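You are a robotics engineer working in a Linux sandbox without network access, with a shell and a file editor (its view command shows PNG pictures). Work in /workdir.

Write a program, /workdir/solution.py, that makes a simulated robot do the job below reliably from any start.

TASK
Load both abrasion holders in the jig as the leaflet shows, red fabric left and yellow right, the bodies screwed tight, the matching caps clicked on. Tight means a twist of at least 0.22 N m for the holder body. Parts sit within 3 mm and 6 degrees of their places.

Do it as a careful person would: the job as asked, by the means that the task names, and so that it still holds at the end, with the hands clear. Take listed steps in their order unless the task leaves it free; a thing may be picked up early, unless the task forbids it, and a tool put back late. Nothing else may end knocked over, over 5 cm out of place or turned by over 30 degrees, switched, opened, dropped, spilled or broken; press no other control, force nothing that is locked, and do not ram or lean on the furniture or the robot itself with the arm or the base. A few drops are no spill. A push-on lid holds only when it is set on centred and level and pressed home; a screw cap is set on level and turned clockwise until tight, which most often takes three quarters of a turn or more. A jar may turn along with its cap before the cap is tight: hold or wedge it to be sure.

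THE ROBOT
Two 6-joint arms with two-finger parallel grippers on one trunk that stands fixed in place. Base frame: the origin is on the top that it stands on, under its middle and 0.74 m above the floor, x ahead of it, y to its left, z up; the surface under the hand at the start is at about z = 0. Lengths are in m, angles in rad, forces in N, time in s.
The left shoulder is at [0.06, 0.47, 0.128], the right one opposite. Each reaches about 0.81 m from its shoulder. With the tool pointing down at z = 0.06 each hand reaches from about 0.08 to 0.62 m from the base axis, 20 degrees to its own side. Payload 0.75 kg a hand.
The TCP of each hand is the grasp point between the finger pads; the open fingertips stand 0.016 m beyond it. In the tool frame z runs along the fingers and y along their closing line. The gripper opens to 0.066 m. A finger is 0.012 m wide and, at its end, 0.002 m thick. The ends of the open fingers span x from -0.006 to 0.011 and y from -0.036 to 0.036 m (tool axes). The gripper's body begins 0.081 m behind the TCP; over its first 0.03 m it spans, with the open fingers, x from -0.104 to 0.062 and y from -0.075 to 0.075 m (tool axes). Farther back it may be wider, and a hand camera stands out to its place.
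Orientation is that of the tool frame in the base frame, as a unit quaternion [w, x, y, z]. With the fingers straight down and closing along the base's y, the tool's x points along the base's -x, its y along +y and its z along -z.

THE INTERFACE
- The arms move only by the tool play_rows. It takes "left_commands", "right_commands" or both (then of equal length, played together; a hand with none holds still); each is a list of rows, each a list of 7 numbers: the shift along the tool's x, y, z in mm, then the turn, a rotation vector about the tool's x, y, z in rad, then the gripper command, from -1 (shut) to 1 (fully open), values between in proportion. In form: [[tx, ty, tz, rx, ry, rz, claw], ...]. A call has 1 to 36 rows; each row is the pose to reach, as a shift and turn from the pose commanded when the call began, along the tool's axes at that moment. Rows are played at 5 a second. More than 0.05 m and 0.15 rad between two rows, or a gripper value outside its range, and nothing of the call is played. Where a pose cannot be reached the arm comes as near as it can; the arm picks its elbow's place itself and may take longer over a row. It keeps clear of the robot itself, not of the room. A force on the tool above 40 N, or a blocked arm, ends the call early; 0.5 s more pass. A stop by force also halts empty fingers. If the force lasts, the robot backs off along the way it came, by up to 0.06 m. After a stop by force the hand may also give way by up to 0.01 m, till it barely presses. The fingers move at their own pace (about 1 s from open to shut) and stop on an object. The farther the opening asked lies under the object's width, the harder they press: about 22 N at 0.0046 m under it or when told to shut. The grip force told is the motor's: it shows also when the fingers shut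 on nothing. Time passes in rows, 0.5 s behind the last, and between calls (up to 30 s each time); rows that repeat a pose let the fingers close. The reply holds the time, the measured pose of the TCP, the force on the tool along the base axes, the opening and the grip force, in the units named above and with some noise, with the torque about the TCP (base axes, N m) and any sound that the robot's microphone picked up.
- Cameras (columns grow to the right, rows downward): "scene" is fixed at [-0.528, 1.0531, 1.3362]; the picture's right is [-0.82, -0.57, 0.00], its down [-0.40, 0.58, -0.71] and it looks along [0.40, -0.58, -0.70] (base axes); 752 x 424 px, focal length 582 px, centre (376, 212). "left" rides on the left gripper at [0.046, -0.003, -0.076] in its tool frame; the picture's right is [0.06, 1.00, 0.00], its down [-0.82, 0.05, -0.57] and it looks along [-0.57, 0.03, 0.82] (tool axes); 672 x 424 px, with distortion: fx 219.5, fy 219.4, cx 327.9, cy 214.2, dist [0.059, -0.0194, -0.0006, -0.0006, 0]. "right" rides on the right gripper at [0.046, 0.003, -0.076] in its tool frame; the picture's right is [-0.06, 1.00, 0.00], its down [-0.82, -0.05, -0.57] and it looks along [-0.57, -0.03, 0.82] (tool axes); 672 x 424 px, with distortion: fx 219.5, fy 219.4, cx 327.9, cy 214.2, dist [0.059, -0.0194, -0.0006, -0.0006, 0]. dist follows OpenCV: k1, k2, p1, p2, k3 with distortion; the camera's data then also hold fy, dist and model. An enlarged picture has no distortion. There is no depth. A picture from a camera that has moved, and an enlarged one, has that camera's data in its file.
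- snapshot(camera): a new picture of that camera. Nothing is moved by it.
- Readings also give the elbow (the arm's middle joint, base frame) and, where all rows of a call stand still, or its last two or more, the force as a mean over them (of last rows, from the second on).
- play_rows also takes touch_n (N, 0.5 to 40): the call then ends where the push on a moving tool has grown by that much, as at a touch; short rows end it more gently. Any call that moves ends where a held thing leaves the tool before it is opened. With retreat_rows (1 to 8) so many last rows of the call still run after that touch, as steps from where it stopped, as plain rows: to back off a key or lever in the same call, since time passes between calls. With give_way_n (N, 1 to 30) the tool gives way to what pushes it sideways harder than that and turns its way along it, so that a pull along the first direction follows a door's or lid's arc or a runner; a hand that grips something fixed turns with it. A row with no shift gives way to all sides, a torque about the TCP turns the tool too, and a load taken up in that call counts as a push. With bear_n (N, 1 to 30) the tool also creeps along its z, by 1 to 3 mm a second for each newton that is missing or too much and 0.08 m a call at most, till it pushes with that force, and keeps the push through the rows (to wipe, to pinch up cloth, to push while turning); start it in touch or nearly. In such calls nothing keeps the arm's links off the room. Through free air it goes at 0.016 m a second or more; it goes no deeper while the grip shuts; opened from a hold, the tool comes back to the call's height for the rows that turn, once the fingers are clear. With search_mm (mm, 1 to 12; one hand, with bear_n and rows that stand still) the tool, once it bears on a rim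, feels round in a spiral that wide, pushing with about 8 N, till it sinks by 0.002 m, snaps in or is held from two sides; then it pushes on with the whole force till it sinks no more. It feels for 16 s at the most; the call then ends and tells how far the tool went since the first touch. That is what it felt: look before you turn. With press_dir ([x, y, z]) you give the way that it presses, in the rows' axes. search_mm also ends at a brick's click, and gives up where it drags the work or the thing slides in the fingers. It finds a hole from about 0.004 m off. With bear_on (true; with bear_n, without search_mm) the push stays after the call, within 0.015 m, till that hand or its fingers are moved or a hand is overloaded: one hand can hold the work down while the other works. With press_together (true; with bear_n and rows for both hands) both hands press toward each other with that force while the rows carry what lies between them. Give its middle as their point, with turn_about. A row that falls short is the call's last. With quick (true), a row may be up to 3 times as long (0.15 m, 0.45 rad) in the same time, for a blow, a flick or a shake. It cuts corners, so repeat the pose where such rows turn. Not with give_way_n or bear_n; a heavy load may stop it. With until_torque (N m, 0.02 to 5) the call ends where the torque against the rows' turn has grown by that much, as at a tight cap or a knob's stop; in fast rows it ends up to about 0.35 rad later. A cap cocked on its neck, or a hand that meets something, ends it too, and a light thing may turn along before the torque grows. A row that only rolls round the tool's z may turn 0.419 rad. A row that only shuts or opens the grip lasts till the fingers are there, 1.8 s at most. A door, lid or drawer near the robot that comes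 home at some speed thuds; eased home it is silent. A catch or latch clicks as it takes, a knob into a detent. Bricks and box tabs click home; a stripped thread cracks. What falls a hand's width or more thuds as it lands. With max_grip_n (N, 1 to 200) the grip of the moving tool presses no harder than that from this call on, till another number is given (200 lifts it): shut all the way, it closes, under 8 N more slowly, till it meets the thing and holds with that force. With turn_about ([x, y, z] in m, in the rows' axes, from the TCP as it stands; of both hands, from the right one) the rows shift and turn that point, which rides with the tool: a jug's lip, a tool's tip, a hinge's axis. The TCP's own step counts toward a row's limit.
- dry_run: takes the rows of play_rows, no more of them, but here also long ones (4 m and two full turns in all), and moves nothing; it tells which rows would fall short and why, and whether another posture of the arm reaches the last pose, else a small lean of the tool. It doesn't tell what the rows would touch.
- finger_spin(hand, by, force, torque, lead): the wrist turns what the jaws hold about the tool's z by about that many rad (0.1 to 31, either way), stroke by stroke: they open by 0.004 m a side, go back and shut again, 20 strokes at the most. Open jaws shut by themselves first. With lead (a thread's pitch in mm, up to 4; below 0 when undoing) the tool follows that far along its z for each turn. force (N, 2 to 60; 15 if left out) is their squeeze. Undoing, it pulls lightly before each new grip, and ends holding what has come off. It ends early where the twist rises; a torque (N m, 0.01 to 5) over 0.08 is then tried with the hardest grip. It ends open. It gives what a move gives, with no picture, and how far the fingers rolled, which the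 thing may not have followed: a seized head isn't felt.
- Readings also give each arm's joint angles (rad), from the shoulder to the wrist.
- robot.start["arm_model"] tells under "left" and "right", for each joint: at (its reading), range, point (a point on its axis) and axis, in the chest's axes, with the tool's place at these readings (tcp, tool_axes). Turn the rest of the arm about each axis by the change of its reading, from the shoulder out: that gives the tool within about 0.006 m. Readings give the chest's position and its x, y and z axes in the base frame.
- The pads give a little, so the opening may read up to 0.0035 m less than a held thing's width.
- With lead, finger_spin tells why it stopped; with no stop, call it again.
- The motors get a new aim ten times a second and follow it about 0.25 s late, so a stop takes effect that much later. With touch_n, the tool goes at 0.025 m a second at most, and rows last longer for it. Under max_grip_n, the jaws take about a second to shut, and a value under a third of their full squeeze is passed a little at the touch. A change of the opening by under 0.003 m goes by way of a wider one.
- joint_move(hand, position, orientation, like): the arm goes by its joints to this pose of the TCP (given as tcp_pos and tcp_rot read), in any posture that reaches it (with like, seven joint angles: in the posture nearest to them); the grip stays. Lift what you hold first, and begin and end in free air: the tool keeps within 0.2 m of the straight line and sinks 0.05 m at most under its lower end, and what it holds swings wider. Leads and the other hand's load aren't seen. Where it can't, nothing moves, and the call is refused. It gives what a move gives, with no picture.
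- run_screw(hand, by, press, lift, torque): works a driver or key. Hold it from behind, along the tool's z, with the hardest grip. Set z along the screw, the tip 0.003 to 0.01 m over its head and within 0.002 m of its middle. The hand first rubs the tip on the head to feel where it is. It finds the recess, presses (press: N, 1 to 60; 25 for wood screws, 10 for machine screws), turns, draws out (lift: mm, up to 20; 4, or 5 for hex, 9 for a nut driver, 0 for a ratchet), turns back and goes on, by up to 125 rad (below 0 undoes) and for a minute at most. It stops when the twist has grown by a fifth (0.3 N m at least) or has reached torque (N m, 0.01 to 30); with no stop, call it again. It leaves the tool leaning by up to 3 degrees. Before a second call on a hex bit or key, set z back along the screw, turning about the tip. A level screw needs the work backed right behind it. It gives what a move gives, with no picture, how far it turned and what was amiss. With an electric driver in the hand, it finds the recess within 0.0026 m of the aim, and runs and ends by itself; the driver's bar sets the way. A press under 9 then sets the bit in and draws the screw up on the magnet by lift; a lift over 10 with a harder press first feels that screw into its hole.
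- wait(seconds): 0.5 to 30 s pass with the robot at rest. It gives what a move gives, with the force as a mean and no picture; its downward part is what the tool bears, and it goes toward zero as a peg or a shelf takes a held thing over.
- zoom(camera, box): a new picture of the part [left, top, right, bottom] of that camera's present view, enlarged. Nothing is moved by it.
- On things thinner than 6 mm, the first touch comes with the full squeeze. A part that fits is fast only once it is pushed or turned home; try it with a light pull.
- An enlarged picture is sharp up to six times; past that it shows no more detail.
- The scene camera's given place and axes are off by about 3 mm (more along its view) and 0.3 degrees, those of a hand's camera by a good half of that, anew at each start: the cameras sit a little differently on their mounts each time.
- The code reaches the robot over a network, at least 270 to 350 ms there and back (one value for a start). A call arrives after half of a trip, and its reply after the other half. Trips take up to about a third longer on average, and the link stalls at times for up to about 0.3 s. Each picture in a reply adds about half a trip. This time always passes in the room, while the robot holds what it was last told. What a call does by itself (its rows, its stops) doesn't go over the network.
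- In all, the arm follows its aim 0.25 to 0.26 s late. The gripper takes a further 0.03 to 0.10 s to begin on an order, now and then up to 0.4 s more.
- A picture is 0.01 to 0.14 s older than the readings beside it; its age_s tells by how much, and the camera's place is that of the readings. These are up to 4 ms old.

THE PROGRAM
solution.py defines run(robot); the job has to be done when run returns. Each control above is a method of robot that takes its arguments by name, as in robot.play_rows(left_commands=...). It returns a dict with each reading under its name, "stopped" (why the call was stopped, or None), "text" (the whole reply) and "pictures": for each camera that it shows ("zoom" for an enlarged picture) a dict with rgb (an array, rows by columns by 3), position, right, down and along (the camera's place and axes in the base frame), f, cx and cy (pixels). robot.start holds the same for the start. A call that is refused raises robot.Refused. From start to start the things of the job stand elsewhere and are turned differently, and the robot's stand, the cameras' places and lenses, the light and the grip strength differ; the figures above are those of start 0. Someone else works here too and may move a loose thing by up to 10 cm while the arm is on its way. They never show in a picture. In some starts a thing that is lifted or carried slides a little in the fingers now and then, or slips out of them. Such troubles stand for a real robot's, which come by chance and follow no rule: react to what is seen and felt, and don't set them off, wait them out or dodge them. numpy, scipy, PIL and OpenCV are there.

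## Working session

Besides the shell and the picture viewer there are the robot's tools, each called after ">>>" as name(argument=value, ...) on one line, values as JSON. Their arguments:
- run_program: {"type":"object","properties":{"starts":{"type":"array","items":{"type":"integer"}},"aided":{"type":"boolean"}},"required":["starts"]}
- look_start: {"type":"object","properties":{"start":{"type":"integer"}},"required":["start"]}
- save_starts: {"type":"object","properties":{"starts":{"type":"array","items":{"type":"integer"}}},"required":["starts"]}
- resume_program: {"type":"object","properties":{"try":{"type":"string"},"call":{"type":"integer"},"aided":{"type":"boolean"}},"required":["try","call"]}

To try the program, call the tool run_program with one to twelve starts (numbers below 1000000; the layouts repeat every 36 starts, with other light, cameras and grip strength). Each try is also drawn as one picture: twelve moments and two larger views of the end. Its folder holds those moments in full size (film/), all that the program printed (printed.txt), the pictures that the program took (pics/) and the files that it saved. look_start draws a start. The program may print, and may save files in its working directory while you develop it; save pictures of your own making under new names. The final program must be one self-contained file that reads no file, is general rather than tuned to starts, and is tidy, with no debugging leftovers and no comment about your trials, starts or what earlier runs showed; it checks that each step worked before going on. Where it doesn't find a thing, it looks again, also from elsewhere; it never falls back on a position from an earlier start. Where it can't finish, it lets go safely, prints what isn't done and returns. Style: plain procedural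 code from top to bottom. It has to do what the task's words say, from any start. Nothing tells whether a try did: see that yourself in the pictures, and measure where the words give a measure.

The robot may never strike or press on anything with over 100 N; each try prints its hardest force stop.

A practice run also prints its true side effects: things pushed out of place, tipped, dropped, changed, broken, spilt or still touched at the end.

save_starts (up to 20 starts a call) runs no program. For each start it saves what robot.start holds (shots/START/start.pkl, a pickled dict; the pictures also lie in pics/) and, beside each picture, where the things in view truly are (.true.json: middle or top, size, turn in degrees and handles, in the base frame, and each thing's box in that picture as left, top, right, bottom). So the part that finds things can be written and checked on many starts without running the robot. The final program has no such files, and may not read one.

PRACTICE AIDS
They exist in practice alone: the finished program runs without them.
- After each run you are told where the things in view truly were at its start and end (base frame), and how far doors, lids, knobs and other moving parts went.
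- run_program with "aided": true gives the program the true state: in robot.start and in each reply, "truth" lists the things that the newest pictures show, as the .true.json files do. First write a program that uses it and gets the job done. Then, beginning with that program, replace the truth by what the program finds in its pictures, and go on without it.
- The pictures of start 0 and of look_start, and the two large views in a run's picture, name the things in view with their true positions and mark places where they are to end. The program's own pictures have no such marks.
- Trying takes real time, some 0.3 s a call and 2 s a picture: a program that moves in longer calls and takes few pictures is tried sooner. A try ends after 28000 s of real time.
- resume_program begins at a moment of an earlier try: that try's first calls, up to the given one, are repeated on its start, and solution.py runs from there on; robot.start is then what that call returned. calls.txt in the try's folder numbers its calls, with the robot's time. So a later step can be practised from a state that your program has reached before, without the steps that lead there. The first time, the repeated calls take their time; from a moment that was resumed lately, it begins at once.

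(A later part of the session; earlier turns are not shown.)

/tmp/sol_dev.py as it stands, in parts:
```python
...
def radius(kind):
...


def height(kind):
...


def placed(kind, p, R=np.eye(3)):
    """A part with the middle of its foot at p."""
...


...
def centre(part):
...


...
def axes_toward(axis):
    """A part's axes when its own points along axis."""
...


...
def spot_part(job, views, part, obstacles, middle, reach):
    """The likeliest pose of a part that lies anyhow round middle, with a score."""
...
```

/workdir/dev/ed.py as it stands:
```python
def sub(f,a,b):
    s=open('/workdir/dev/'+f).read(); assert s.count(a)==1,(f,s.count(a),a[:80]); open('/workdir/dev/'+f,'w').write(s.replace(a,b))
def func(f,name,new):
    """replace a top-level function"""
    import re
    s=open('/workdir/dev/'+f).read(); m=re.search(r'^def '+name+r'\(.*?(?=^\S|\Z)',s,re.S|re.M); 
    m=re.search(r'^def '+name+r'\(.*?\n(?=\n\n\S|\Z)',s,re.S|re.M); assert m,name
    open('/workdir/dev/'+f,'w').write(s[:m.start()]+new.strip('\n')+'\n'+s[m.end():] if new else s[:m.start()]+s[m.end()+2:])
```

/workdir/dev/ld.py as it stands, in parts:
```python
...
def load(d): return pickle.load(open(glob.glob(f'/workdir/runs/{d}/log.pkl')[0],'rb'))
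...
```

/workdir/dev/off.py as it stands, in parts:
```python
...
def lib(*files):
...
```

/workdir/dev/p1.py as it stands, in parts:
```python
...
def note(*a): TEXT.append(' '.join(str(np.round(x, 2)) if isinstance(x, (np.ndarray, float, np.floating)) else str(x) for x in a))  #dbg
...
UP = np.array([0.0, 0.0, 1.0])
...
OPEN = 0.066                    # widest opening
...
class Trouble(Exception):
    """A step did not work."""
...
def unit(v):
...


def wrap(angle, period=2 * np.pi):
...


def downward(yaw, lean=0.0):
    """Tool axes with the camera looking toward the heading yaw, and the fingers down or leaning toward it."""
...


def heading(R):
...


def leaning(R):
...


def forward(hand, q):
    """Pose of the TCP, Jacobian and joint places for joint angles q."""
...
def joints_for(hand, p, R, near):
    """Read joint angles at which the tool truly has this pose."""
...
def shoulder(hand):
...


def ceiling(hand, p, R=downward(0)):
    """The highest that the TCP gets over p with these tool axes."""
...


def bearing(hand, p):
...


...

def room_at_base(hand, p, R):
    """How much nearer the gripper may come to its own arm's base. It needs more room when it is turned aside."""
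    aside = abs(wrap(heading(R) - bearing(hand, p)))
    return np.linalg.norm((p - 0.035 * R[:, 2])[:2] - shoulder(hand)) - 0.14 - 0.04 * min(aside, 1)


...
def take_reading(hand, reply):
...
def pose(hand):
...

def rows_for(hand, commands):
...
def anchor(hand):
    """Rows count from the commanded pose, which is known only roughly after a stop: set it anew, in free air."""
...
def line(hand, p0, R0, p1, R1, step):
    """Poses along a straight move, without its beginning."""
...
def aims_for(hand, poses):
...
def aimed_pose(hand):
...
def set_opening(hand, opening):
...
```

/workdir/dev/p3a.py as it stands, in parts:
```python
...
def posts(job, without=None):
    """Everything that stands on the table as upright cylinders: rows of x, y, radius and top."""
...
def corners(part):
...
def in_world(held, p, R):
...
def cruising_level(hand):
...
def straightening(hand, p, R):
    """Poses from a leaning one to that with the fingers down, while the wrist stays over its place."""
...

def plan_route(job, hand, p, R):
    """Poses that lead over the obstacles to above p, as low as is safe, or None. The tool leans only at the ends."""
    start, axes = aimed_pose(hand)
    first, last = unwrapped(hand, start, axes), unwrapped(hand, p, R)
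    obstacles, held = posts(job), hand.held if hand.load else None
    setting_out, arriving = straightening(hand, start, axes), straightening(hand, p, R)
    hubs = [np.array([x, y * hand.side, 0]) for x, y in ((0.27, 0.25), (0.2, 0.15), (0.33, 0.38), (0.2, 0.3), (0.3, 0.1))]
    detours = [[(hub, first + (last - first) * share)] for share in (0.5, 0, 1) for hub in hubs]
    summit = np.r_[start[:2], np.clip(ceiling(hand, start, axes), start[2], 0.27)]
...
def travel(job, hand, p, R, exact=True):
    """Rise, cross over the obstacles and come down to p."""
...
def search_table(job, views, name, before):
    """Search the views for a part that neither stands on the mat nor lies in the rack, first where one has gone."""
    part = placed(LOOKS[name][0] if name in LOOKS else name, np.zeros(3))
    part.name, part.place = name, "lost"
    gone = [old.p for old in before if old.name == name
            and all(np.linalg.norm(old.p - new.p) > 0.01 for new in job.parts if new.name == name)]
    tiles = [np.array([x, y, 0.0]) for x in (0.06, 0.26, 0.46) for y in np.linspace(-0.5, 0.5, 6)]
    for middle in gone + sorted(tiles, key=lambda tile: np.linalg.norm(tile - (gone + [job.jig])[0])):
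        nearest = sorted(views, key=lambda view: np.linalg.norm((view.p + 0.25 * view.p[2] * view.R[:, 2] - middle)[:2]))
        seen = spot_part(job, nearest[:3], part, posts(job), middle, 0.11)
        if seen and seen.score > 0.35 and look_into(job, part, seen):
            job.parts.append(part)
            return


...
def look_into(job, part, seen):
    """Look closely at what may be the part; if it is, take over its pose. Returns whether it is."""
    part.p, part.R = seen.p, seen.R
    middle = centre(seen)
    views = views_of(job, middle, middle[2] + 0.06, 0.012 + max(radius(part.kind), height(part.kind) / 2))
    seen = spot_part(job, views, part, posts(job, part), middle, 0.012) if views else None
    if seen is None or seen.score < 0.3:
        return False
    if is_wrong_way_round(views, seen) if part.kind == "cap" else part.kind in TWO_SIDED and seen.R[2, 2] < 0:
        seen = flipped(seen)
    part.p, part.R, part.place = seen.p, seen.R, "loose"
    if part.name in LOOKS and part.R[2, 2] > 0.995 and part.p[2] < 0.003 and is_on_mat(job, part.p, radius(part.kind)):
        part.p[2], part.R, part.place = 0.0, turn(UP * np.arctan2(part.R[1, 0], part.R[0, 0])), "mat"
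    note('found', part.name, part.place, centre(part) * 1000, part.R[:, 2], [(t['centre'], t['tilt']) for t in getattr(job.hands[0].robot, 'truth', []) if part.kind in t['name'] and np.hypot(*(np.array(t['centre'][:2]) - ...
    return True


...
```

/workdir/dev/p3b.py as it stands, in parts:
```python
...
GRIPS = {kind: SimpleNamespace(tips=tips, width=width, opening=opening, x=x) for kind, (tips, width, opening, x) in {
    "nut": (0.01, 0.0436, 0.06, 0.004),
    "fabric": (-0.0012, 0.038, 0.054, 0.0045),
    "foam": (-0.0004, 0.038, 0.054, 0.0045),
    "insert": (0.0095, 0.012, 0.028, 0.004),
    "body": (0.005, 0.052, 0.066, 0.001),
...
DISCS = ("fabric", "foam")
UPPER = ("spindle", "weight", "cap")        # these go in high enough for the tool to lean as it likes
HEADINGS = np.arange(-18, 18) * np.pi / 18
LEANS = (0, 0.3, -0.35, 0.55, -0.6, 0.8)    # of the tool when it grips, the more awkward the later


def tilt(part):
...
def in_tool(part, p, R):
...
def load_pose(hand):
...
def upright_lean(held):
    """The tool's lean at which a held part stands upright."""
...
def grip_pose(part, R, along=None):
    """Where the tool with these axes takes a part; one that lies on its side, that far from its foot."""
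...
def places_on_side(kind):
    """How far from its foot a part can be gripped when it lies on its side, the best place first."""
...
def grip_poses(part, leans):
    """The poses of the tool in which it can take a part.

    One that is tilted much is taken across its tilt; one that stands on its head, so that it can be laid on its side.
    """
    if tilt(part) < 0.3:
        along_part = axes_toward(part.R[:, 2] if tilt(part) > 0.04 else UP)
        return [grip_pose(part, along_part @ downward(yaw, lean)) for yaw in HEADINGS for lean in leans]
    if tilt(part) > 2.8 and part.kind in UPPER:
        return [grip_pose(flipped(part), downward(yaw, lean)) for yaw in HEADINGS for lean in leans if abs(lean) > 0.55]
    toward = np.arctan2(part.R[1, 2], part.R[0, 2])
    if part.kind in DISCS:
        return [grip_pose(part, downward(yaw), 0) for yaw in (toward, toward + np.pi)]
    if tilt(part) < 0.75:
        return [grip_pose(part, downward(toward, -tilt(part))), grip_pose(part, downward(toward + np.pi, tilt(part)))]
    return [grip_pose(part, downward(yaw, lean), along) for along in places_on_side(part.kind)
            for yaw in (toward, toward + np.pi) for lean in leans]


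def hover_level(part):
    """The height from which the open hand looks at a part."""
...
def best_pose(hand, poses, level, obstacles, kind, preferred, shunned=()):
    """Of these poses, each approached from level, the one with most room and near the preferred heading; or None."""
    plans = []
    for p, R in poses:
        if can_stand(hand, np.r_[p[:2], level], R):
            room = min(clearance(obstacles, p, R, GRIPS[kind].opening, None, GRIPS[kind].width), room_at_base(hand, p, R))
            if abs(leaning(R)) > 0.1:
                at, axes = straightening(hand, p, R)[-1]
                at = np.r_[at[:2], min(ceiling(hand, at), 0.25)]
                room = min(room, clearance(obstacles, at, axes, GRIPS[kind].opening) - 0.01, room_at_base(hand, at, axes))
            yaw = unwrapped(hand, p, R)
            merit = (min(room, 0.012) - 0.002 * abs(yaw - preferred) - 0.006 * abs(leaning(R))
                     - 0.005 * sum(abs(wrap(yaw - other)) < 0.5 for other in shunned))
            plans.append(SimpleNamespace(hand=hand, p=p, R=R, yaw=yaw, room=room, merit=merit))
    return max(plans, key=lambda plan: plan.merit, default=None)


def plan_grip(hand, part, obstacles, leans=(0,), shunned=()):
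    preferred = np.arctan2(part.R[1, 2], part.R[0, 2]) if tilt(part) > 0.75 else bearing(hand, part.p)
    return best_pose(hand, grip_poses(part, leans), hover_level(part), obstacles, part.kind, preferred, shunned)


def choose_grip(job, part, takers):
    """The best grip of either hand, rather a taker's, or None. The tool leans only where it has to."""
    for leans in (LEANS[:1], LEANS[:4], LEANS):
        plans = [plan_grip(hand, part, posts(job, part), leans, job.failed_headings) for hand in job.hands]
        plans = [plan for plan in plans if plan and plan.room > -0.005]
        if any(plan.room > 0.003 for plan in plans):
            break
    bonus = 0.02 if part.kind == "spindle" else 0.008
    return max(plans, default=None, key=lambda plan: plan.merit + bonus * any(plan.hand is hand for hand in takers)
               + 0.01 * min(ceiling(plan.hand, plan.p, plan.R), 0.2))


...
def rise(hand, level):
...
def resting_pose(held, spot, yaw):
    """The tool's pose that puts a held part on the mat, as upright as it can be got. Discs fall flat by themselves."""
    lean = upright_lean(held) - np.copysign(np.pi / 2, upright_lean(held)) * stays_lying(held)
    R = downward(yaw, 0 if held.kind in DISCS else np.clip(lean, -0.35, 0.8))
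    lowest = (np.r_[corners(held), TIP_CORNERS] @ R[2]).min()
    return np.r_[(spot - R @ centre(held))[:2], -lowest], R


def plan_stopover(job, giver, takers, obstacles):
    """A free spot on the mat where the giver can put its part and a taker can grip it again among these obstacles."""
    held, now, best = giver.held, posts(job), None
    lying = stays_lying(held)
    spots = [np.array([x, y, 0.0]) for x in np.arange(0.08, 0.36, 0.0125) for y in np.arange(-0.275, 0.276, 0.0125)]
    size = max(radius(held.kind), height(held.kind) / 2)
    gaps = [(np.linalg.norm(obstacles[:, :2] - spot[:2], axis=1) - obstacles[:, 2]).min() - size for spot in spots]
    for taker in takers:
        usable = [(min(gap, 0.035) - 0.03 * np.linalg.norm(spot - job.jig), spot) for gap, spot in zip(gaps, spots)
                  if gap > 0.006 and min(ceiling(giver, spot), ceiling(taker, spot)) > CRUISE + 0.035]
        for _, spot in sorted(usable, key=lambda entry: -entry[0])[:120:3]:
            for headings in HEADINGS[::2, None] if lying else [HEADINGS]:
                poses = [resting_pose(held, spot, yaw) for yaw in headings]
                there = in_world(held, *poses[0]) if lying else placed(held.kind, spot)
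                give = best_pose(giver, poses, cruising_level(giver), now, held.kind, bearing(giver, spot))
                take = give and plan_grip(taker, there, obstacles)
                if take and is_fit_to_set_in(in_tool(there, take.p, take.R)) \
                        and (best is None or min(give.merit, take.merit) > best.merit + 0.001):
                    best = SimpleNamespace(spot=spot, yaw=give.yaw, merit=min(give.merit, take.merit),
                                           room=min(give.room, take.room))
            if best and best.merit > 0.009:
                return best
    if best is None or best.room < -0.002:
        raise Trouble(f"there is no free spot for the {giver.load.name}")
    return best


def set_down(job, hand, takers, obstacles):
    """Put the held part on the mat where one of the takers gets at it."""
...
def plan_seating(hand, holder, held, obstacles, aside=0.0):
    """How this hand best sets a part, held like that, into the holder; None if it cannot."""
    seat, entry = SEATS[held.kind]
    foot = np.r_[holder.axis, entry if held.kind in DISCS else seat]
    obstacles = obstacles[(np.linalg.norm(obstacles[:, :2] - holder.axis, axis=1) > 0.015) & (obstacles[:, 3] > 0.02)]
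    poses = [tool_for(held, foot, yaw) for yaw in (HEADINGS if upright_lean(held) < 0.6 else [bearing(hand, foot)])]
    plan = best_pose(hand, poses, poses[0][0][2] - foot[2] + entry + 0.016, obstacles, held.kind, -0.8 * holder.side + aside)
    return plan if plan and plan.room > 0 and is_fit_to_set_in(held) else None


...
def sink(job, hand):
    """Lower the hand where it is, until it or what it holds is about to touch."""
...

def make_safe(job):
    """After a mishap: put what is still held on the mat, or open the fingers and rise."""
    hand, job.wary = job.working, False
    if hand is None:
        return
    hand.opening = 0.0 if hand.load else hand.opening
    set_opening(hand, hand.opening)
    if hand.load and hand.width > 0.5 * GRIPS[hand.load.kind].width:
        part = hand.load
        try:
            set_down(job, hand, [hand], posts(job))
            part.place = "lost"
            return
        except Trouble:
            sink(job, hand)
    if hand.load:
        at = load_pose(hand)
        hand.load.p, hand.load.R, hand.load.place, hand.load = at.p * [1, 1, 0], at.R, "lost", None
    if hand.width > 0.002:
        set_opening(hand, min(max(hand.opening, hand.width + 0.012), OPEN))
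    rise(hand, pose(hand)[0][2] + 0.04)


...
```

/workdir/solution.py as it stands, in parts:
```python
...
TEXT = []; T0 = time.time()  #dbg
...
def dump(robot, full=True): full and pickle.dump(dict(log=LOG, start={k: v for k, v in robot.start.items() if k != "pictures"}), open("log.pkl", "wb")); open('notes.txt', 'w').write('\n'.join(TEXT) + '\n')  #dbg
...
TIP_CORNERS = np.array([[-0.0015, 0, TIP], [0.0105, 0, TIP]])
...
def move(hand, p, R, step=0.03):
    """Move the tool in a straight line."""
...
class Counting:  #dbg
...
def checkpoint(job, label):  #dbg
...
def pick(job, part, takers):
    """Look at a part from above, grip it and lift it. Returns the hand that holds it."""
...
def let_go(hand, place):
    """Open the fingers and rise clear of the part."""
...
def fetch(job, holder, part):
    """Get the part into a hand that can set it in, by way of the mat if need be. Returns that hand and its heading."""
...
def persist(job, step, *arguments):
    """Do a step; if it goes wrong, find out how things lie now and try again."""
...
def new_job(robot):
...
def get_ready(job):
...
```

```bash
cd /workdir/dev; cat > /tmp/e.py <<'E'
from ed import *
sub('p3a.py','''    for middle in gone + sorted(tiles, key=lambda tile: np.linalg.norm(tile - (gone + [job.jig])[0])):
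        nearest = sorted(views, key=lambda view: np.linalg.norm((view.p + 0.25 * view.p[2] * view.R[:, 2] - middle)[:2]))
        seen = spot_part(job, nearest[:3], part, posts(job), middle, 0.11)
        if seen and seen.score > 0.35 and look_into(job, part, seen):
            job.parts.append(part)
            return
''','''    doubtful = []
    for middle in gone + sorted(tiles, key=lambda tile: np.linalg.norm(tile - (gone + [job.jig])[0])):
        nearest = sorted(views, key=lambda view: np.linalg.norm((view.p + 0.25 * view.p[2] * view.R[:, 2] - middle)[:2]))
        seen = spot_part(job, nearest[:3], part, posts(job), middle, 0.11)
        if seen and 0.35 < seen.score <= 0.65:
            doubtful.append(seen)
        elif seen and seen.score > 0.65 and look_into(job, part, seen):
            return job.parts.append(part)
    if any(look_into(job, part, seen) for seen in sorted(doubtful, key=lambda seen: -seen.score)[:4]):
        job.parts.append(part)
''')
sub('p3a.py','''    if seen is None or seen.score < 0.3:
        return False''','''    if seen is None or seen.score < 0.34:
        return False''')

# ---- wrist
sub('p1.py','''def room_at_base(hand, p, R):''','''def usual_joints(hand, p, R):
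    """The joint angles for a pose with the fingers down, in the arm's usual posture."""
    toward = bearing(hand, p)
    return joints_for(hand, p, R, np.array([-hand.side * toward, 0.4, 1.1, 0, 1.3, hand.side * wrap(heading(R) - toward)]))


def room_at_base(hand, p, R):''')
sub('p3a.py','''def plan_route(job, hand, p, R):''','''def wrist_follows(hand, p, R):
    """Whether the wrist can lean the tool and lower it to p, without the hand lining up with the forearm."""
    over = np.r_[p[:2], max(p[2], min(ceiling(hand, p, R), 0.16))]
    way = straightening(hand, over, R)[::-1] + [((over + p) / 2, R), (p - UP * 0.004, R)]
    try:
        joints = [usual_joints(hand, way[0][0] - UP * max(way[0][0][2] - ceiling(hand, way[0][0]), 0), way[0][1])]
        for at, axes in way:
            joints.append(joints_for(hand, np.r_[at[:2], min(at[2], ceiling(hand, at, axes))], axes, joints[-1]))
    except Trouble:
        return False
    return min(q[4] for q in joints) > 0.3


def plan_route(job, hand, p, R):''')
sub('p3b.py','''    return max(plans, key=lambda plan: plan.merit, default=None)


def plan_grip(hand, part, obstacles, leans=(0,), shunned=()):
    preferred = np.arctan2(part.R[1, 2], part.R[0, 2]) if tilt(part) > 0.75 else bearing(hand, part.p)
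    return best_pose(hand, grip_poses(part, leans), hover_level(part), obstacles, part.kind, preferred, shunned)
''','''    return next((plan for plan in sorted(plans, key=lambda plan: -plan.merit)
                 if not 0.2 < abs(leaning(plan.R)) < 0.9 or wrist_follows(hand, plan.p, plan.R)), None)


def plan_grip(hand, part, obstacles, leans=(0,), shunned=(), righting=False):
    """This hand's best grip; with righting, one from which the part can be put down so that it falls upright."""
    preferred = np.arctan2(part.R[1, 2], part.R[0, 2]) if 0.75 < tilt(part) < 2.8 else bearing(hand, part.p)
    poses = [pose for pose in grip_poses(part, leans)
             if not righting or SETTING_LEANS[0] - 0.8 < upright_lean(in_tool(part, *pose)) < SETTING_LEANS[1] + 0.8]
    return best_pose(hand, poses, hover_level(part), obstacles, part.kind, preferred, shunned)
''')
sub('p3b.py','''    for leans in (LEANS[:1], LEANS[:4], LEANS):
        plans = [plan_grip(hand, part, posts(job, part), leans, job.failed_headings) for hand in job.hands]
''','''    toppled = part.kind not in UPPER + DISCS and tilt(part) > 0.75
    for leans, righting in [(LEANS, True)] * int(toppled) + [(LEANS[:1], False), (LEANS[:4], False), (LEANS, False)]:
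        plans = [plan_grip(hand, part, posts(job, part), leans, job.failed_headings, righting) for hand in job.hands]
''')
sub('p3b.py','''        if any(plan.room > 0.003 for plan in plans):
            break''','''        if any(plan.room > (0 if righting else 0.003) for plan in plans):
            break''')
sub('p3b.py','''the more awkward the later
''','''the more awkward the later
SETTING_LEANS = (-0.6, 0.85)                # how far it can lean either way when it puts a part on the mat
''')
sub('p3b.py','np.clip(lean, -0.35, 0.8))','np.clip(lean, *SETTING_LEANS))')
sub('p3b.py','''    return [grip_pose(part, downward(yaw, lean), along) for along in places_on_side(part.kind)
            for yaw in (toward, toward + np.pi) for lean in leans]''','''    return [grip_pose(part, downward(yaw, lean), along) for along in places_on_side(part.kind)
            for yaw in (HEADINGS if tilt(part) > 2.95 else (toward, toward + np.pi)) for lean in leans]''')
sub('p3b.py','''                there = in_world(held, *poses[0]) if lying else placed(held.kind, spot)
''','''                there = laid_flat(in_world(held, *poses[0])) if lying else placed(held.kind, spot)
''')
sub('p3b.py','''def plan_stopover(''','''def laid_flat(part):
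    axis = unit(part.R[:, 2] * [1, 1, 0])
    return placed(part.kind, np.r_[centre(part)[:2], radius(part.kind)] - axis * height(part.kind) / 2, axes_toward(axis))


def plan_stopover(''')
sub('p3b.py','if upright_lean(held) < 0.6 else [bearing(hand, foot)]','if upright_lean(held) < 0.9 else [bearing(hand, foot)]')
func('p3b.py','make_safe','''def unwind(hand):
    """If the wrist is in an awkward posture, lift the hand and turn it back into the usual one."""
    if abs(hand.q[3]) < 1.0 and 0.35 < hand.q[4] < 2.1 and abs(hand.q[5]) < 2.95:
        return
    lift = forward(hand, hand.command)[1][2] * 15
    rows = [[*(lift * (i + 1)).tolist(), *row[3:]] for i, row in enumerate(rows_for(hand, [hand.command] * 8))]
    take_reading(hand, hand.robot.play_rows(**{hand.name + "_commands": rows}))
    p, R = pose(hand)
    p = p - R[:, 2] * hand.wrist_length
    p[:2] = shoulder(hand) + unit(p[:2] - shoulder(hand)) * np.clip(np.linalg.norm(p[:2] - shoulder(hand)), 0.25, 0.48)
    hand.aim = usual_joints(hand, np.r_[p[:2], 0.24], downward(bearing(hand, p)))
    hand.command, hand.lifting, hand.adrift = hand.aim.copy(), False, True
    note('   unwind', hand.q, hand.aim)  #dbg
    anchor(hand)


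def make_safe(job):
    """After a mishap: put what is still held on the mat, or open the fingers and rise."""
    hand, job.wary = job.working, False
    if hand is None:
        return
    part, hand.opening = hand.load, 0.0 if hand.load else hand.opening
    set_opening(hand, hand.opening)
    if part and hand.width > 0.5 * GRIPS[part.kind].width:
        try:
            unwind(hand)
            set_down(job, hand, [hand], posts(job))
            part.place = "lost"
            return
        except Trouble:
            unwind(hand)
            sink(job, hand)
    if hand.load:
        # A part that slipped out has mostly stayed somewhat behind the hand.
        at = load_pose(hand)
        back = (part.p - at.p) * (hand.width < 0.5 * GRIPS[part.kind].width)
        part.p = (at.p + unit(back) * min(np.linalg.norm(back), 0.05)) * [1, 1, 0]
        part.R, part.place, hand.load = at.R, "lost", None
    if hand.width > 0.002:
        set_opening(hand, min(max(hand.opening, hand.width + 0.012), OPEN))
    unwind(hand)
    rise(hand, pose(hand)[0][2] + 0.04)
''')
E
PYTHONPATH=.:$PYTHONPATH python /tmp/e.py; cat t19.py | head -50; sed -n 1,40p build.py
```

```text
from t18 import *
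for c in CASES:
    job,part=case(*c); plan=S.choose_grip(job,part,job.hands)
    print(c[0], plan and (plan.hand.name,round(plan.yaw,2),round(S.leaning(plan.R),2),round(plan.room*1000,1),(plan.p*1000).round()))
    for holder in job.holders:
        for h in job.hands:
            for kind,ly in (('fabric',0),('spindle',1)):
                pl=S.plan_seating(h,holder,S.usual_hold(kind,ly),S.posts(job,part))
                if pl: print('  ',holder.side,h.name,kind,round(pl.yaw,2),round(S.leaning(pl.R),2),round(pl.room*1000),S.joints_for(h,pl.p,pl.R,np.r_[h.q[:4],-.5 if ly else 1,0]*[1,1,1,0,1,1]).round(2))
"""build.py [final] [RESUME=path] [STOP=n]"""
import sys,re
src=''.join(open('/workdir/dev/'+f).read() for f in('p1.py','dbg.py','p2a.py','p2b.py','p2c.py','p2d.py','p3a.py','p3b.py'))
opt=dict(a.split('=') for a in sys.argv[1:] if '=' in a)
if 'final' in sys.argv:
    out=[]; dedent=None
    for l in src.split('\n'):
        ind=len(l)-len(l.lstrip())
        if dedent is not None and l.strip():
            if ind>dedent: l=l[4:]
            else: dedent=None
        if l.endswith('#dbg-if'): dedent=ind; continue
        if not l.endswith('#dbg'): out.append(l)
    src='\n'.join(out)
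else:
    src+=f"RESUME = {opt.get('RESUME')!r}\nSTOP = {opt.get('STOP',9)}\nDROP = {opt.get('DROP','None')}\nOFFSET = {opt.get('OFFSET',0)}\n"
open(opt.get('OUT','/workdir/solution.py'),'w').write(src); compile(src,'s','exec'); print(len(src.split('\n')),'lines')
```

```bash
cd /workdir/dev; cat > /tmp/e.py <<'E'
from ed import *
func('p3a.py','wrist_follows','''def wrist_follows(hand, p, R):
    """Whether the wrist can lean the tool and lower it to p, without the hand lining up with the forearm."""
    way = [(np.r_[at[:2], min(max(p[2], 0.16), ceiling(hand, at, axes))], axes) for at, axes in straightening(hand, p, R)[::-1]]
    try:
        joints = [usual_joints(hand, *way[0])]
        for station in way[1:] + [((way[-1][0] + p) / 2, R), (p - UP * 0.004, R)]:
            joints.append(joints_for(hand, *station, joints[-1]))
    except Trouble:
        return False
    return min(q[4] for q in joints) > 0.3
''')
E
PYTHONPATH=.:$PYTHONPATH python /tmp/e.py
cat > t29.py <<'E'
"""t29.py ck name tiltdeg n: offline righting plans"""
from off import *
import pickle,time,copy
S=lib('p1.py','p2a.py','p2b.py','p2c.py','p2d.py','p3a.py','p3b.py')
name,tl,n=sys.argv[2],np.radians(float(sys.argv[3])),int(sys.argv[4])
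rng=np.random.default_rng(1)
for k in range(n):
    job=pickle.load(open(sys.argv[1],'rb'))
    part=next(p for p in job.parts if p.name==name and p.place!='jig')
    while 1:
        at=np.r_[rng.uniform(.1,.45),rng.uniform(-.4,.4),0]
        ob=S.posts(job,part)
        if (np.linalg.norm(ob[:,:2]-at[:2],axis=1)-ob[:,2]).min()>.03: break
    w=rng.uniform(0,6.28); R=S.axes_toward([np.sin(tl)*np.cos(w),np.sin(tl)*np.sin(w),np.cos(tl)])
    part.p,part.R,part.place=at-R[:,2]*S.height(part.kind)/2,R,'loose'; part.p[2]-=S.corners(part)[:,2].min()
    t0=time.process_time(); plan=S.choose_grip(job,part,job.hands)
    if not plan: print((at*1000).round(),round(w,1),'NO GRIP'); continue
    h=plan.hand; out=[(at[:2]*1000).round(),round(w,1),h.name,'yaw %.2f lean %.2f room %.1f'%(plan.yaw,S.leaning(plan.R),plan.room*1000)]
    def go(p,R):
        route=S.plan_route(job,h,p,R)
        if route is None: raise S.Trouble('no route')
        poses=[S.aimed_pose(h)]
        for at,ax in route+[(p,R)]: poses+=S.line(h,*poses[-1],at,ax,.04)
        A=np.array(S.aims_for(h,poses[1:])); h.aim=A[-1]; return 'q4 %.2f..%.2f q3 %.1f'%(A[:,4].min(),A[:,4].max(),abs(A[:,3]).max())
    try:
        out.append(go(np.r_[plan.p[:2],S.hover_level(part)],plan.R))
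        h.load,h.held=part,S.in_tool(part,plan.p,plan.R); part.place='hand'; out.append('ul %.2f'%S.upright_lean(h.held))
        st=S.plan_stopover(job,h,job.hands,S.posts(job)); p,R=S.resting_pose(h.held,st.spot,st.yaw)
        out+=['| spot',(st.spot[:2]*1000).round(),'yaw %.2f lean %.2f room %.1f'%(st.yaw,S.leaning(R),st.room*1000),'left %.0f'%np.degrees(S.tilt(S.in_world(h.held,p,R)))]
        out.append(go(np.r_[p[:2],S.cruising_level(h)],R))
    except S.Trouble as e: out.append('TROUBLE '+str(e))
    print(*out,'%.0fs'%(time.process_time()-t0),flush=True)
E
python t29.py ../runs/030_start118/ck367.pkl body 121 16 & python t29.py ../runs/030_start119/ck316.pkl body 180 6 > /tmp/o2; wait; cat /tmp/o2
```

```text
[279. 360.] 0.9 left yaw 0.91 lean -0.60 room 35.7 q4 1.08..1.33 q3 0.4 ul 1.51 | spot [167.  63.] yaw -1.05 lean 0.85 room 15.8 left 38 q4 0.37..1.29 q3 1.6 20s
[248. 262.] 2.6 left yaw -0.57 lean -0.00 room 25.8 q4 1.01..1.18 q3 0.1 ul -2.11 | spot [167.  38.] yaw -1.40 lean -0.60 room 15.9 left 87 TROUBLE a pose is beyond a joint's range 11s
[ 292. -378.] 4.7 right yaw -1.55 lean -0.60 room 5.8 q4 1.05..1.31 q3 0.6 ul 1.51 | spot [155.  75.] yaw 1.75 lean 0.85 room 12.0 left 38 q4 0.37..1.16 q3 1.1 17s
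[ 288. -136.] 5.0 right yaw -1.33 lean -0.60 room 15.6 q4 0.77..1.32 q3 0.7 ul 1.51 | spot [155.  75.] yaw 1.75 lean 0.85 room 12.0 left 38 q4 0.36..1.16 q3 1.1 21s
[147. -78.] 1.3 left yaw 1.28 lean -0.60 room 13.9 q4 0.61..1.26 q3 0.4 ul 1.51 | spot [167.  63.] yaw -1.05 lean 0.85 room 15.8 left 38 q4 0.37..1.23 q3 1.6 21s
[192. 200.] 1.8 left yaw -1.38 lean -0.00 room 29.8 q4 1.02..1.15 q3 0.1 ul -2.11 | spot [167.  38.] yaw -1.40 lean -0.60 room 15.9 left 87 q4 1.04..2.12 q3 0.1 10s
[270. 385.] 6.0 left yaw -0.24 lean -0.60 room 31.7 q4 1.09..1.56 q3 0.1 ul 1.51 | spot [167.  63.] yaw -1.05 lean 0.85 room 15.8 left 38 q4 0.37..1.52 q3 1.6 14s
[ 197. -271.] 6.1 right yaw -0.19 lean -0.60 room 13.0 q4 1.07..1.39 q3 0.4 ul 1.51 | spot [155.  75.] yaw 1.75 lean 0.85 room 12.0 left 38 q4 0.36..1.42 q3 1.1 23s
[315. 334.] 0.2 left yaw 0.25 lean -0.60 room 33.6 q4 1.11..1.53 q3 0.2 ul 1.51 | spot [167.  63.] yaw -1.05 lean 0.85 room 15.8 left 38 q4 0.37..1.49 q3 1.6 18s
[122. 113.] 5.4 left yaw -0.93 lean -0.60 room 19.4 q4 1.18..1.72 q3 0.2 ul 1.51 | spot [167.  63.] yaw -1.05 lean 0.85 room 15.8 left 38 q4 0.37..1.69 q3 1.6 14s
[ 308. -192.] 5.3 right yaw -1.01 lean -0.60 room 4.6 q4 1.07..1.32 q3 0.6 ul 1.51 | spot [155.  75.] yaw 1.75 lean 0.85 room 12.0 left 38 q4 0.36..1.19 q3 1.1 17s
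[ 375. -247.] 5.0 right yaw -1.24 lean -0.60 room 13.1 q4 1.07..1.32 q3 0.6 ul 1.51 | spot [155.  75.] yaw 1.75 lean 0.85 room 12.0 left 38 q4 0.36..1.20 q3 1.1 18s
[ 167. -335.] 5.4 right yaw -0.91 lean 0.80 room 2.9 q4 1.07..1.54 q3 0.5 ul 2.91 | spot [167.  63.] yaw 1.75 lean 0.85 room 12.2 left 118 q4 0.40..1.57 q3 1.1 17s
[401. 301.] 3.0 left yaw -0.18 lean 0.80 room 14.2 q4 0.34..1.15 q3 1.5 ul -1.31 | spot [167.  63.] yaw -1.57 lean -0.60 room 15.8 left 41 q4 0.37..2.00 q3 1.3 11s
[ 196. -394.] 4.1 right yaw 0.91 lean -0.35 room 14.7 q4 1.13..1.42 q3 0.1 ul -2.46 | spot [192. -75.] yaw 1.75 lean -0.60 room 13.7 left 107 q4 1.09..1.95 q3 0.3 11s
[ 199. -228.] 4.0 right yaw 0.87 lean -0.00 room 49.5 q4 1.04..1.32 q3 0.1 ul -2.11 | spot [192. -75.] yaw 1.75 lean -0.60 room 12.8 left 87 q4 1.07..1.93 q3 0.3 10s
[279. 360.] 0.9 left yaw -0.52 lean -0.00 room 56.5 q4 1.01..1.31 q3 0.1 ul 3.14 | spot [167. -75.] yaw -1.75 lean 0.85 room 11.5 left 131 q4 0.40..1.25 q3 1.0 17s
[248. 262.] 2.6 left yaw -0.87 lean -0.00 room 56.5 q4 1.00..1.31 q3 0.1 ul 3.14 | spot [167. -75.] yaw -1.75 lean 0.85 room 11.6 left 131 q4 0.40..1.25 q3 1.0 16s
[ 292. -378.] 4.7 right yaw 0.35 lean -0.00 room 56.5 q4 0.97..1.14 q3 0.0 ul -3.14 | spot [167. -75.] yaw 1.40 lean -0.60 room 17.1 left 146 q4 1.11..1.92 q3 0.0 13s
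[ 259. -293.] 2.5 right yaw 0.70 lean -0.00 room 47.8 q4 0.97..1.14 q3 0.0 ul -3.14 | spot [167. -75.] yaw 1.40 lean -0.60 room 17.1 left 146 q4 1.11..1.92 q3 0.0 12s
[270. 385.] 6.0 left yaw -0.52 lean -0.00 room 56.5 q4 1.01..1.31 q3 0.1 ul 3.14 | spot [167. -75.] yaw -1.75 lean 0.85 room 11.5 left 131 q4 0.40..1.25 q3 1.0 18s
[ 197. -271.] 6.1 right yaw 1.05 lean -0.00 room 12.7 q4 0.97..1.14 q3 0.0 ul -3.14 | spot [167. -75.] yaw 1.40 lean -0.60 room 17.1 left 146 q4 1.08..1.94 q3 0.0 13s
```

```bash
cd /workdir/dev; cat > /tmp/e.py <<'E'
from ed import *
sub('p3a.py','    return min(q[4] for q in joints) > 0.3','    return all(0.3 < q[4] < 2.05 for q in joints)')
E
PYTHONPATH=.:$PYTHONPATH python /tmp/e.py
cat > topple.py <<'E'

def topple(job, part, rng):
    global choose_grip
    keep = choose_grip
    def forced(job, part, takers):
        return max(filter(None, [plan_grip(h, part, posts(job, part), (-0.6,)) for h in job.hands]), key=lambda p: p.merit)
    choose_grip = forced
    try: hand = pick(job, part, job.hands)
    finally: choose_grip = keep
    for _ in range(300):
        spot = np.r_[job.jig[0] + rng.uniform(-0.14, 0.04), job.jig[1] + rng.uniform(0, 0.22) * hand.side, 0]
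        ob = posts(job)
        if (np.linalg.norm(ob[:, :2] - spot[:2], axis=1) - ob[:, 2]).min() < 0.035: continue
        R = downward(rng.uniform(-3, 3), 0.85)
        p = np.r_[(spot - R @ centre(hand.held))[:2], -(np.r_[corners(hand.held), TIP_CORNERS] @ R[2]).min()]
        plan = best_pose(hand, [(p, R)], cruising_level(hand), ob, 'body', 0)
        if plan and plan.room > 0.008 and plan_route(job, hand, np.r_[p[:2], cruising_level(hand)], R): break
    travel(job, hand, np.r_[p[:2], cruising_level(hand)], R)
    move(hand, p + UP * 0.004, R, 0.008)
    let_go(hand, 'lost'); note('!! TOPPLED', spot * 1000)

def recover(job, holder, part):
    part = next(p for p in job.parts if p.name == 'body' and (p is part or p.place in ('lost', 'loose')) ) if any(p is part or p.place in ('lost', 'loose') for p in job.parts) else next(p for p in job.parts if p.name == 'body')
    hand, yaw = fetch(job, holder, part)
    note('!! FETCHED', upright_lean(hand.held), 't', hand.robot.t)
    set_down(job, hand, [hand], posts(job))

def run(robot):
    robot = Counting(robot); job = new_job(robot)
    try:
        get_ready(job); rng = np.random.default_rng(int(abs(job.jig[0]) * 1e7))
        for holder in job.holders:
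            part = max([p for p in job.parts if p.name == 'body'], key=lambda p: p.p[1] * holder.side)
            checkpoint(job, 'topple')
            topple(job, part, rng)
            checkpoint(job, 'recover')
            persist(job, recover, holder, part)
    except (Trouble, robot.Refused) as t: print('Stopped', t)
    except Exception as e: import traceback; print('CRASH', traceback.format_exc()[-500:])
    print('t', robot.t, [t.replace('trouble ', '')[3:40] for t in TEXT if t.startswith('!!')][:10]); dump(robot)
E
python build.py && cat topple.py >> /workdir/solution.py; python undefined.py /workdir/solution.py | grep -v "unused local"
```

```text
2493 lines
undefined part in top
unused ['OFFSET', 'T0', 'copy', 'os', 'run']
```

>>> run_program(starts=[0,2,4,5,9,10], aided=true)

```text
start 0: the program ran to its end; ended at 657 s after 201 calls; force stops 0; side effects: none; picture: runs/031_start0/film.png
truly, at the start (base frame, m): ring nut middle [0.264, 0.15, 0.007], turned 140.0 degrees; red fabric disc middle [0.364, -0.125, 0.02], turned 87.0 degrees; foam disc middle [0.362, 0.125, 0.021], turned 90.0 degrees; steel insert middle [0.097, 0.006, 0.009], turned -170.0 degrees; spindle middle [0.362, -0.014, 0.051], turned 90.0 degrees; loading weight middle [0.34, 0.306, 0.012], turned -37.0 degrees; ring nut middle [0.467, -0.396, 0.007], turned -158.0 degrees; yellow fabric disc middle [0.362, 0.055, 0.02], turned 90.0 degrees; foam disc middle [0.362, -0.205, 0.021], turned 90.0 degrees; steel insert middle [0.153, -0.184, 0.009], turned 133.0 degrees; spindle middle [0.362, -0.066, 0.051], turned 90.0 degrees; loading weight middle [0.267, -0.407, 0.012], turned 76.0 degrees; holder body middle [0.071, 0.253, 0.021], turned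 145.0 degrees; red marker cap middle [0.181, 0.006, 0.008], turned -2.0 degrees; holder body middle [0.029, -0.258, 0.021], turned -29.0 degrees; yellow marker cap middle [0.151, 0.18, 0.008], turned -9.0 degrees
truly, at the end (base frame, m): ring nut middle [0.264, 0.15, 0.007], turned 140.0 degrees; red fabric disc middle [0.364, -0.125, 0.02], turned 87.0 degrees; foam disc middle [0.362, 0.125, 0.021], turned 90.0 degrees; steel insert middle [0.097, 0.006, 0.009], turned -170.0 degrees; spindle middle [0.362, -0.014, 0.051], turned 90.0 degrees; loading weight middle [0.34, 0.306, 0.012], turned -37.0 degrees; ring nut middle [0.467, -0.396, 0.007], turned -158.0 degrees; yellow fabric disc middle [0.362, 0.055, 0.02], turned 90.0 degrees; foam disc middle [0.362, -0.205, 0.021], turned 90.0 degrees; steel insert middle [0.153, -0.184, 0.009], turned 133.0 degrees; spindle middle [0.362, -0.066, 0.051], turned 90.0 degrees; loading weight middle [0.267, -0.407, 0.012], turned 76.0 degrees; holder body middle [0.143, -0.073, 0.021], turned -22.0 degrees; red marker cap middle [0.181, 0.006, 0.008], turned -2.0 degrees; holder body middle [0.156, 0.08, 0.021], turned 136.0 degrees; yellow marker cap middle [0.151, 0.18, 0.008], turned -9.0 degrees
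t 656.4 ['TOPPLED [155.74  89.24   0.  ]', 'FETCHED -0.0 t 338.6', 'TOPPLED [ 223.78 -251.45    0.  ]', 'FETCHED -0.0 t 631.8']

start 2: the program ran to its end; ended at 625 s after 196 calls; force stops 0; side effects: none; picture: runs/031_start2/film.png
truly, at the start (base frame, m): ring nut middle [0.35, 0.218, 0.007], turned 81.0 degrees; red fabric disc middle [0.361, -0.187, 0.02], turned 87.0 degrees; foam disc middle [0.362, 0.075, 0.021], turned 90.0 degrees; steel insert middle [0.147, 0.013, 0.009], turned -174.0 degrees; spindle middle [0.362, -0.064, 0.051], turned 90.0 degrees; loading weight middle [0.301, 0.33, 0.012], turned -17.0 degrees; ring nut middle [0.244, -0.564, 0.007], turned -153.0 degrees; yellow fabric disc middle [0.363, 0.015, 0.02], turned 89.0 degrees; foam disc middle [0.362, -0.255, 0.021], turned 90.0 degrees; steel insert middle [0.272, -0.43, 0.009], turned 101.0 degrees; spindle middle [0.362, -0.116, 0.051], turned 90.0 degrees; loading weight middle [0.493, -0.366, 0.012], turned -118.0 degrees; holder body middle [0.206, 0.187, 0.021], turned 140.0 degrees; red marker cap middle [0.226, -0.232, 0.008], turned -154.0 degrees; holder body middle [0.367, -0.535, 0.021], turned -164.0 degrees; yellow marker cap middle [0.106, 0.128, 0.008], turned 86.0 degrees
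truly, at the end (base frame, m): ring nut middle [0.35, 0.218, 0.007], turned 81.0 degrees; red fabric disc middle [0.361, -0.187, 0.02], turned 87.0 degrees; foam disc middle [0.362, 0.075, 0.021], turned 90.0 degrees; steel insert middle [0.147, 0.013, 0.009], turned -174.0 degrees; spindle middle [0.362, -0.064, 0.051], turned 90.0 degrees; loading weight middle [0.301, 0.33, 0.012], turned -17.0 degrees; ring nut middle [0.244, -0.564, 0.007], turned -153.0 degrees; yellow fabric disc middle [0.363, 0.015, 0.02], turned 89.0 degrees; foam disc middle [0.362, -0.255, 0.021], turned 90.0 degrees; steel insert middle [0.272, -0.43, 0.009], turned 101.0 degrees; spindle middle [0.362, -0.116, 0.051], turned 90.0 degrees; loading weight middle [0.493, -0.366, 0.012], turned -118.0 degrees; holder body middle [0.141, -0.097, 0.021], turned -19.0 degrees; red marker cap middle [0.226, -0.232, 0.008], turned -154.0 degrees; holder body middle [0.153, -0.193, 0.021], turned 68.0 degrees; yellow marker cap middle [0.106, 0.128, 0.008], turned 86.0 degrees
t 624.6 ['TOPPLED [276.52  94.69   0.  ]', 'FETCHED -0.0 t 337.8', 'TOPPLED [ 181.9 -247.5    0. ]', 'FETCHED -0.0 t 608.7']

start 4: the program ran to its end; ended at 658 s after 200 calls; force stops 0; side effects: none; picture: runs/031_start4/film.png
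truly, at the start (base frame, m): ring nut middle [0.112, 0.093, 0.007], turned -80.0 degrees; red fabric disc middle [0.364, -0.141, 0.02], turned 89.0 degrees; foam disc middle [0.366, 0.121, 0.021], turned 90.0 degrees; steel insert middle [0.248, 0.16, 0.009], turned -87.0 degrees; spindle middle [0.362, -0.014, 0.051], turned 90.0 degrees; loading weight middle [0.251, 0.279, 0.012], turned -78.0 degrees; ring nut middle [0.284, -0.217, 0.007], turned -110.0 degrees; yellow fabric disc middle [0.362, 0.055, 0.02], turned 90.0 degrees; foam disc middle [0.362, -0.205, 0.021], turned 90.0 degrees; steel insert middle [0.196, -0.426, 0.009], turned 167.0 degrees; spindle middle [0.362, -0.066, 0.051], turned 90.0 degrees; loading weight middle [0.428, -0.311, 0.012], turned -8.0 degrees; holder body middle [0.158, 0.274, 0.021], turned 64.0 degrees; red marker cap middle [0.137, -0.143, 0.008], turned -99.0 degrees; holder body middle [0.372, -0.506, 0.021], turned -1.0 degrees; yellow marker cap middle [0.126, -0.017, 0.008], turned 174.0 degrees
truly, at the end (base frame, m): ring nut middle [0.112, 0.093, 0.007], turned -80.0 degrees; red fabric disc middle [0.364, -0.141, 0.02], turned 89.0 degrees; foam disc middle [0.366, 0.121, 0.021], turned 90.0 degrees; steel insert middle [0.248, 0.16, 0.009], turned -87.0 degrees; spindle middle [0.362, -0.014, 0.051], turned 90.0 degrees; loading weight middle [0.251, 0.279, 0.012], turned -78.0 degrees; ring nut middle [0.284, -0.217, 0.007], turned -110.0 degrees; yellow fabric disc middle [0.362, 0.055, 0.02], turned 90.0 degrees; foam disc middle [0.362, -0.205, 0.021], turned 90.0 degrees; steel insert middle [0.196, -0.426, 0.009], turned 167.0 degrees; spindle middle [0.362, -0.066, 0.051], turned 90.0 degrees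; loading weight middle [0.428, -0.311, 0.012], turned -8.0 degrees; holder body middle [0.186, -0.192, 0.021], turned -92.0 degrees; red marker cap middle [0.137, -0.143, 0.008], turned -99.0 degrees; holder body middle [0.085, -0.192, 0.021], turned 62.0 degrees; yellow marker cap middle [0.126, -0.017, 0.008], turned 174.0 degrees
t 657.6 ['TOPPLED [181.13 135.45   0.  ]', 'FETCHED -0.0 t 368.3', 'TOPPLED [174.18 -76.72   0.  ]', 'FETCHED 0.0 t 639.8']

start 5: the program ran to its end; ended at 639 s after 199 calls; force stops 0; side effects: none; picture: runs/031_start5/film.png
truly, at the start (base frame, m): ring nut middle [0.134, 0.111, 0.007], turned 44.0 degrees; red fabric disc middle [0.362, -0.135, 0.02], turned 90.0 degrees; foam disc middle [0.362, 0.125, 0.021], turned 90.0 degrees; steel insert middle [0.425, 0.041, 0.009], turned 145.0 degrees; spindle middle [0.362, -0.014, 0.051], turned 90.0 degrees; loading weight middle [0.236, 0.329, 0.012], turned 32.0 degrees; ring nut middle [0.23, -0.304, 0.007], turned 103.0 degrees; yellow fabric disc middle [0.362, 0.055, 0.02], turned 90.0 degrees; foam disc middle [0.362, -0.205, 0.021], turned 90.0 degrees; steel insert middle [0.305, -0.158, 0.009], turned 90.0 degrees; spindle middle [0.362, -0.066, 0.051], turned 90.0 degrees; loading weight middle [0.217, -0.402, 0.012], turned -175.0 degrees; holder body middle [0.345, 0.291, 0.021], turned -142.0 degrees; red marker cap middle [0.239, -0.183, 0.008], turned -80.0 degrees; holder body middle [0.429, -0.335, 0.021], turned 162.0 degrees; yellow marker cap middle [0.152, -0.097, 0.008], turned 104.0 degrees
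truly, at the end (base frame, m): ring nut middle [0.134, 0.111, 0.007], turned 44.0 degrees; red fabric disc middle [0.362, -0.135, 0.02], turned 90.0 degrees; foam disc middle [0.362, 0.125, 0.021], turned 90.0 degrees; steel insert middle [0.425, 0.041, 0.009], turned 145.0 degrees; spindle middle [0.362, -0.014, 0.051], turned 90.0 degrees; loading weight middle [0.236, 0.329, 0.012], turned 32.0 degrees; ring nut middle [0.23, -0.304, 0.007], turned 103.0 degrees; yellow fabric disc middle [0.362, 0.055, 0.02], turned 90.0 degrees; foam disc middle [0.362, -0.205, 0.021], turned 90.0 degrees; steel insert middle [0.305, -0.158, 0.009], turned 90.0 degrees; spindle middle [0.362, -0.066, 0.051], turned 90.0 degrees; loading weight middle [0.217, -0.402, 0.012], turned -175.0 degrees; holder body middle [0.151, -0.02, 0.021], turned -61.0 degrees; red marker cap middle [0.239, -0.183, 0.008], turned -80.0 degrees; holder body middle [0.164, -0.169, 0.021], turned 163.0 degrees; yellow marker cap middle [0.152, -0.097, 0.008], turned 104.0 degrees
t 639.2 ['TOPPLED [153.47  14.16   0.  ]', 'FETCHED -0.0 t 363.2', 'TOPPLED [ 146.32 -179.32    0.  ]', 'FETCHED 0.0 t 622.7']

start 9: the program ran to its end; ended at 100 s after 46 calls; force stops 0; side effects: none; picture: runs/031_start9/film.png
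truly, at the start (base frame, m): ring nut middle [0.285, 0.204, 0.007], turned 140.0 degrees; red fabric disc middle [0.362, -0.035, 0.02], turned 90.0 degrees; foam disc middle [0.358, 0.215, 0.021], turned 91.0 degrees; steel insert middle [0.414, 0.389, 0.009], turned 36.0 degrees; spindle middle [0.362, 0.086, 0.051], turned 90.0 degrees; loading weight middle [0.376, 0.465, 0.012], turned -160.0 degrees; ring nut middle [0.275, -0.339, 0.007], turned 89.0 degrees; yellow fabric disc middle [0.361, 0.159, 0.02], turned 91.0 degrees; foam disc middle [0.362, -0.105, 0.021], turned 90.0 degrees; steel insert middle [0.365, -0.202, 0.009], turned 138.0 degrees; spindle middle [0.362, 0.034, 0.051], turned 90.0 degrees; loading weight middle [0.112, 0.055, 0.012], turned -80.0 degrees; holder body middle [0.293, 0.292, 0.021], turned 102.0 degrees; red marker cap middle [0.336, -0.306, 0.008], turned -51.0 degrees; holder body middle [0.243, -0.237, 0.021], turned -121.0 degrees; yellow marker cap middle [0.42, 0.253, 0.008], turned -143.0 degrees
truly, at the end (base frame, m): ring nut middle [0.285, 0.204, 0.007], turned 140.0 degrees; red fabric disc middle [0.362, -0.035, 0.02], turned 90.0 degrees; foam disc middle [0.358, 0.215, 0.021], turned 91.0 degrees; steel insert middle [0.414, 0.389, 0.009], turned 36.0 degrees; spindle middle [0.362, 0.086, 0.051], turned 90.0 degrees; loading weight middle [0.376, 0.465, 0.012], turned -160.0 degrees; ring nut middle [0.275, -0.339, 0.007], turned 89.0 degrees; yellow fabric disc middle [0.361, 0.159, 0.02], turned 91.0 degrees; foam disc middle [0.362, -0.105, 0.021], turned 90.0 degrees; steel insert middle [0.365, -0.202, 0.009], turned 138.0 degrees; spindle middle [0.362, 0.034, 0.051], turned 90.0 degrees; loading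 weight middle [0.112, 0.055, 0.012], turned -80.0 degrees; holder body middle [0.36, 0.344, 0.021], turned 104.0 degrees; red marker cap middle [0.336, -0.306, 0.008], turned -51.0 degrees; holder body middle [0.243, -0.237, 0.021], turned -121.0 degrees; yellow marker cap middle [0.42, 0.253, 0.008], turned -143.0 degrees
Stopped the body is not where it was
t 99.5 []

start 10: the program ran to its end; ended at 627 s after 198 calls; force stops 0; side effects: none; picture: runs/031_start10/film.png
truly, at the start (base frame, m): ring nut middle [0.257, 0.521, 0.007], turned -129.0 degrees; red fabric disc middle [0.36, -0.028, 0.02], turned 93.0 degrees; foam disc middle [0.362, 0.225, 0.021], turned 90.0 degrees; steel insert middle [0.358, 0.35, 0.009], turned -54.0 degrees; spindle middle [0.362, 0.086, 0.051], turned 90.0 degrees; loading weight middle [0.289, 0.221, 0.012], turned -78.0 degrees; ring nut middle [0.189, -0.357, 0.007], turned -122.0 degrees; yellow fabric disc middle [0.359, 0.158, 0.02], turned 92.0 degrees; foam disc middle [0.362, -0.105, 0.021], turned 90.0 degrees; steel insert middle [0.151, -0.136, 0.009], turned -102.0 degrees; spindle middle [0.362, 0.034, 0.051], turned 90.0 degrees; loading weight middle [0.312, -0.325, 0.012], turned -111.0 degrees; holder body middle [0.086, 0.168, 0.021], turned -102.0 degrees; red marker cap middle [0.319, -0.162, 0.008], turned 135.0 degrees; holder body middle [0.234, -0.18, 0.021], turned -78.0 degrees; yellow marker cap middle [0.164, 0.325, 0.008], turned -16.0 degrees
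truly, at the end (base frame, m): ring nut middle [0.257, 0.521, 0.007], turned -129.0 degrees; red fabric disc middle [0.36, -0.028, 0.02], turned 93.0 degrees; foam disc middle [0.362, 0.225, 0.021], turned 90.0 degrees; steel insert middle [0.358, 0.35, 0.009], turned -54.0 degrees; spindle middle [0.362, 0.086, 0.051], turned 90.0 degrees; loading weight middle [0.289, 0.221, 0.012], turned -78.0 degrees; ring nut middle [0.189, -0.357, 0.007], turned -122.0 degrees; yellow fabric disc middle [0.359, 0.158, 0.02], turned 92.0 degrees; foam disc middle [0.362, -0.105, 0.021], turned 90.0 degrees; steel insert middle [0.151, -0.136, 0.009], turned -102.0 degrees; spindle middle [0.362, 0.034, 0.051], turned 90.0 degrees; loading weight middle [0.312, -0.325, 0.012], turned -111.0 degrees; holder body middle [0.148, 0.061, 0.021], turned -176.0 degrees; red marker cap middle [0.319, -0.162, 0.008], turned 135.0 degrees; holder body middle [0.148, -0.025, 0.021], turned 156.0 degrees; yellow marker cap middle [0.164, 0.325, 0.008], turned -16.0 degrees
t 626.9 ['TOPPLED [153.47 107.16   0.  ]', 'FETCHED -0.0 t 336.6', 'TOPPLED [ 260.24 -149.47    0.  ]', 'FETCHED 0.0 t 610.3']
```

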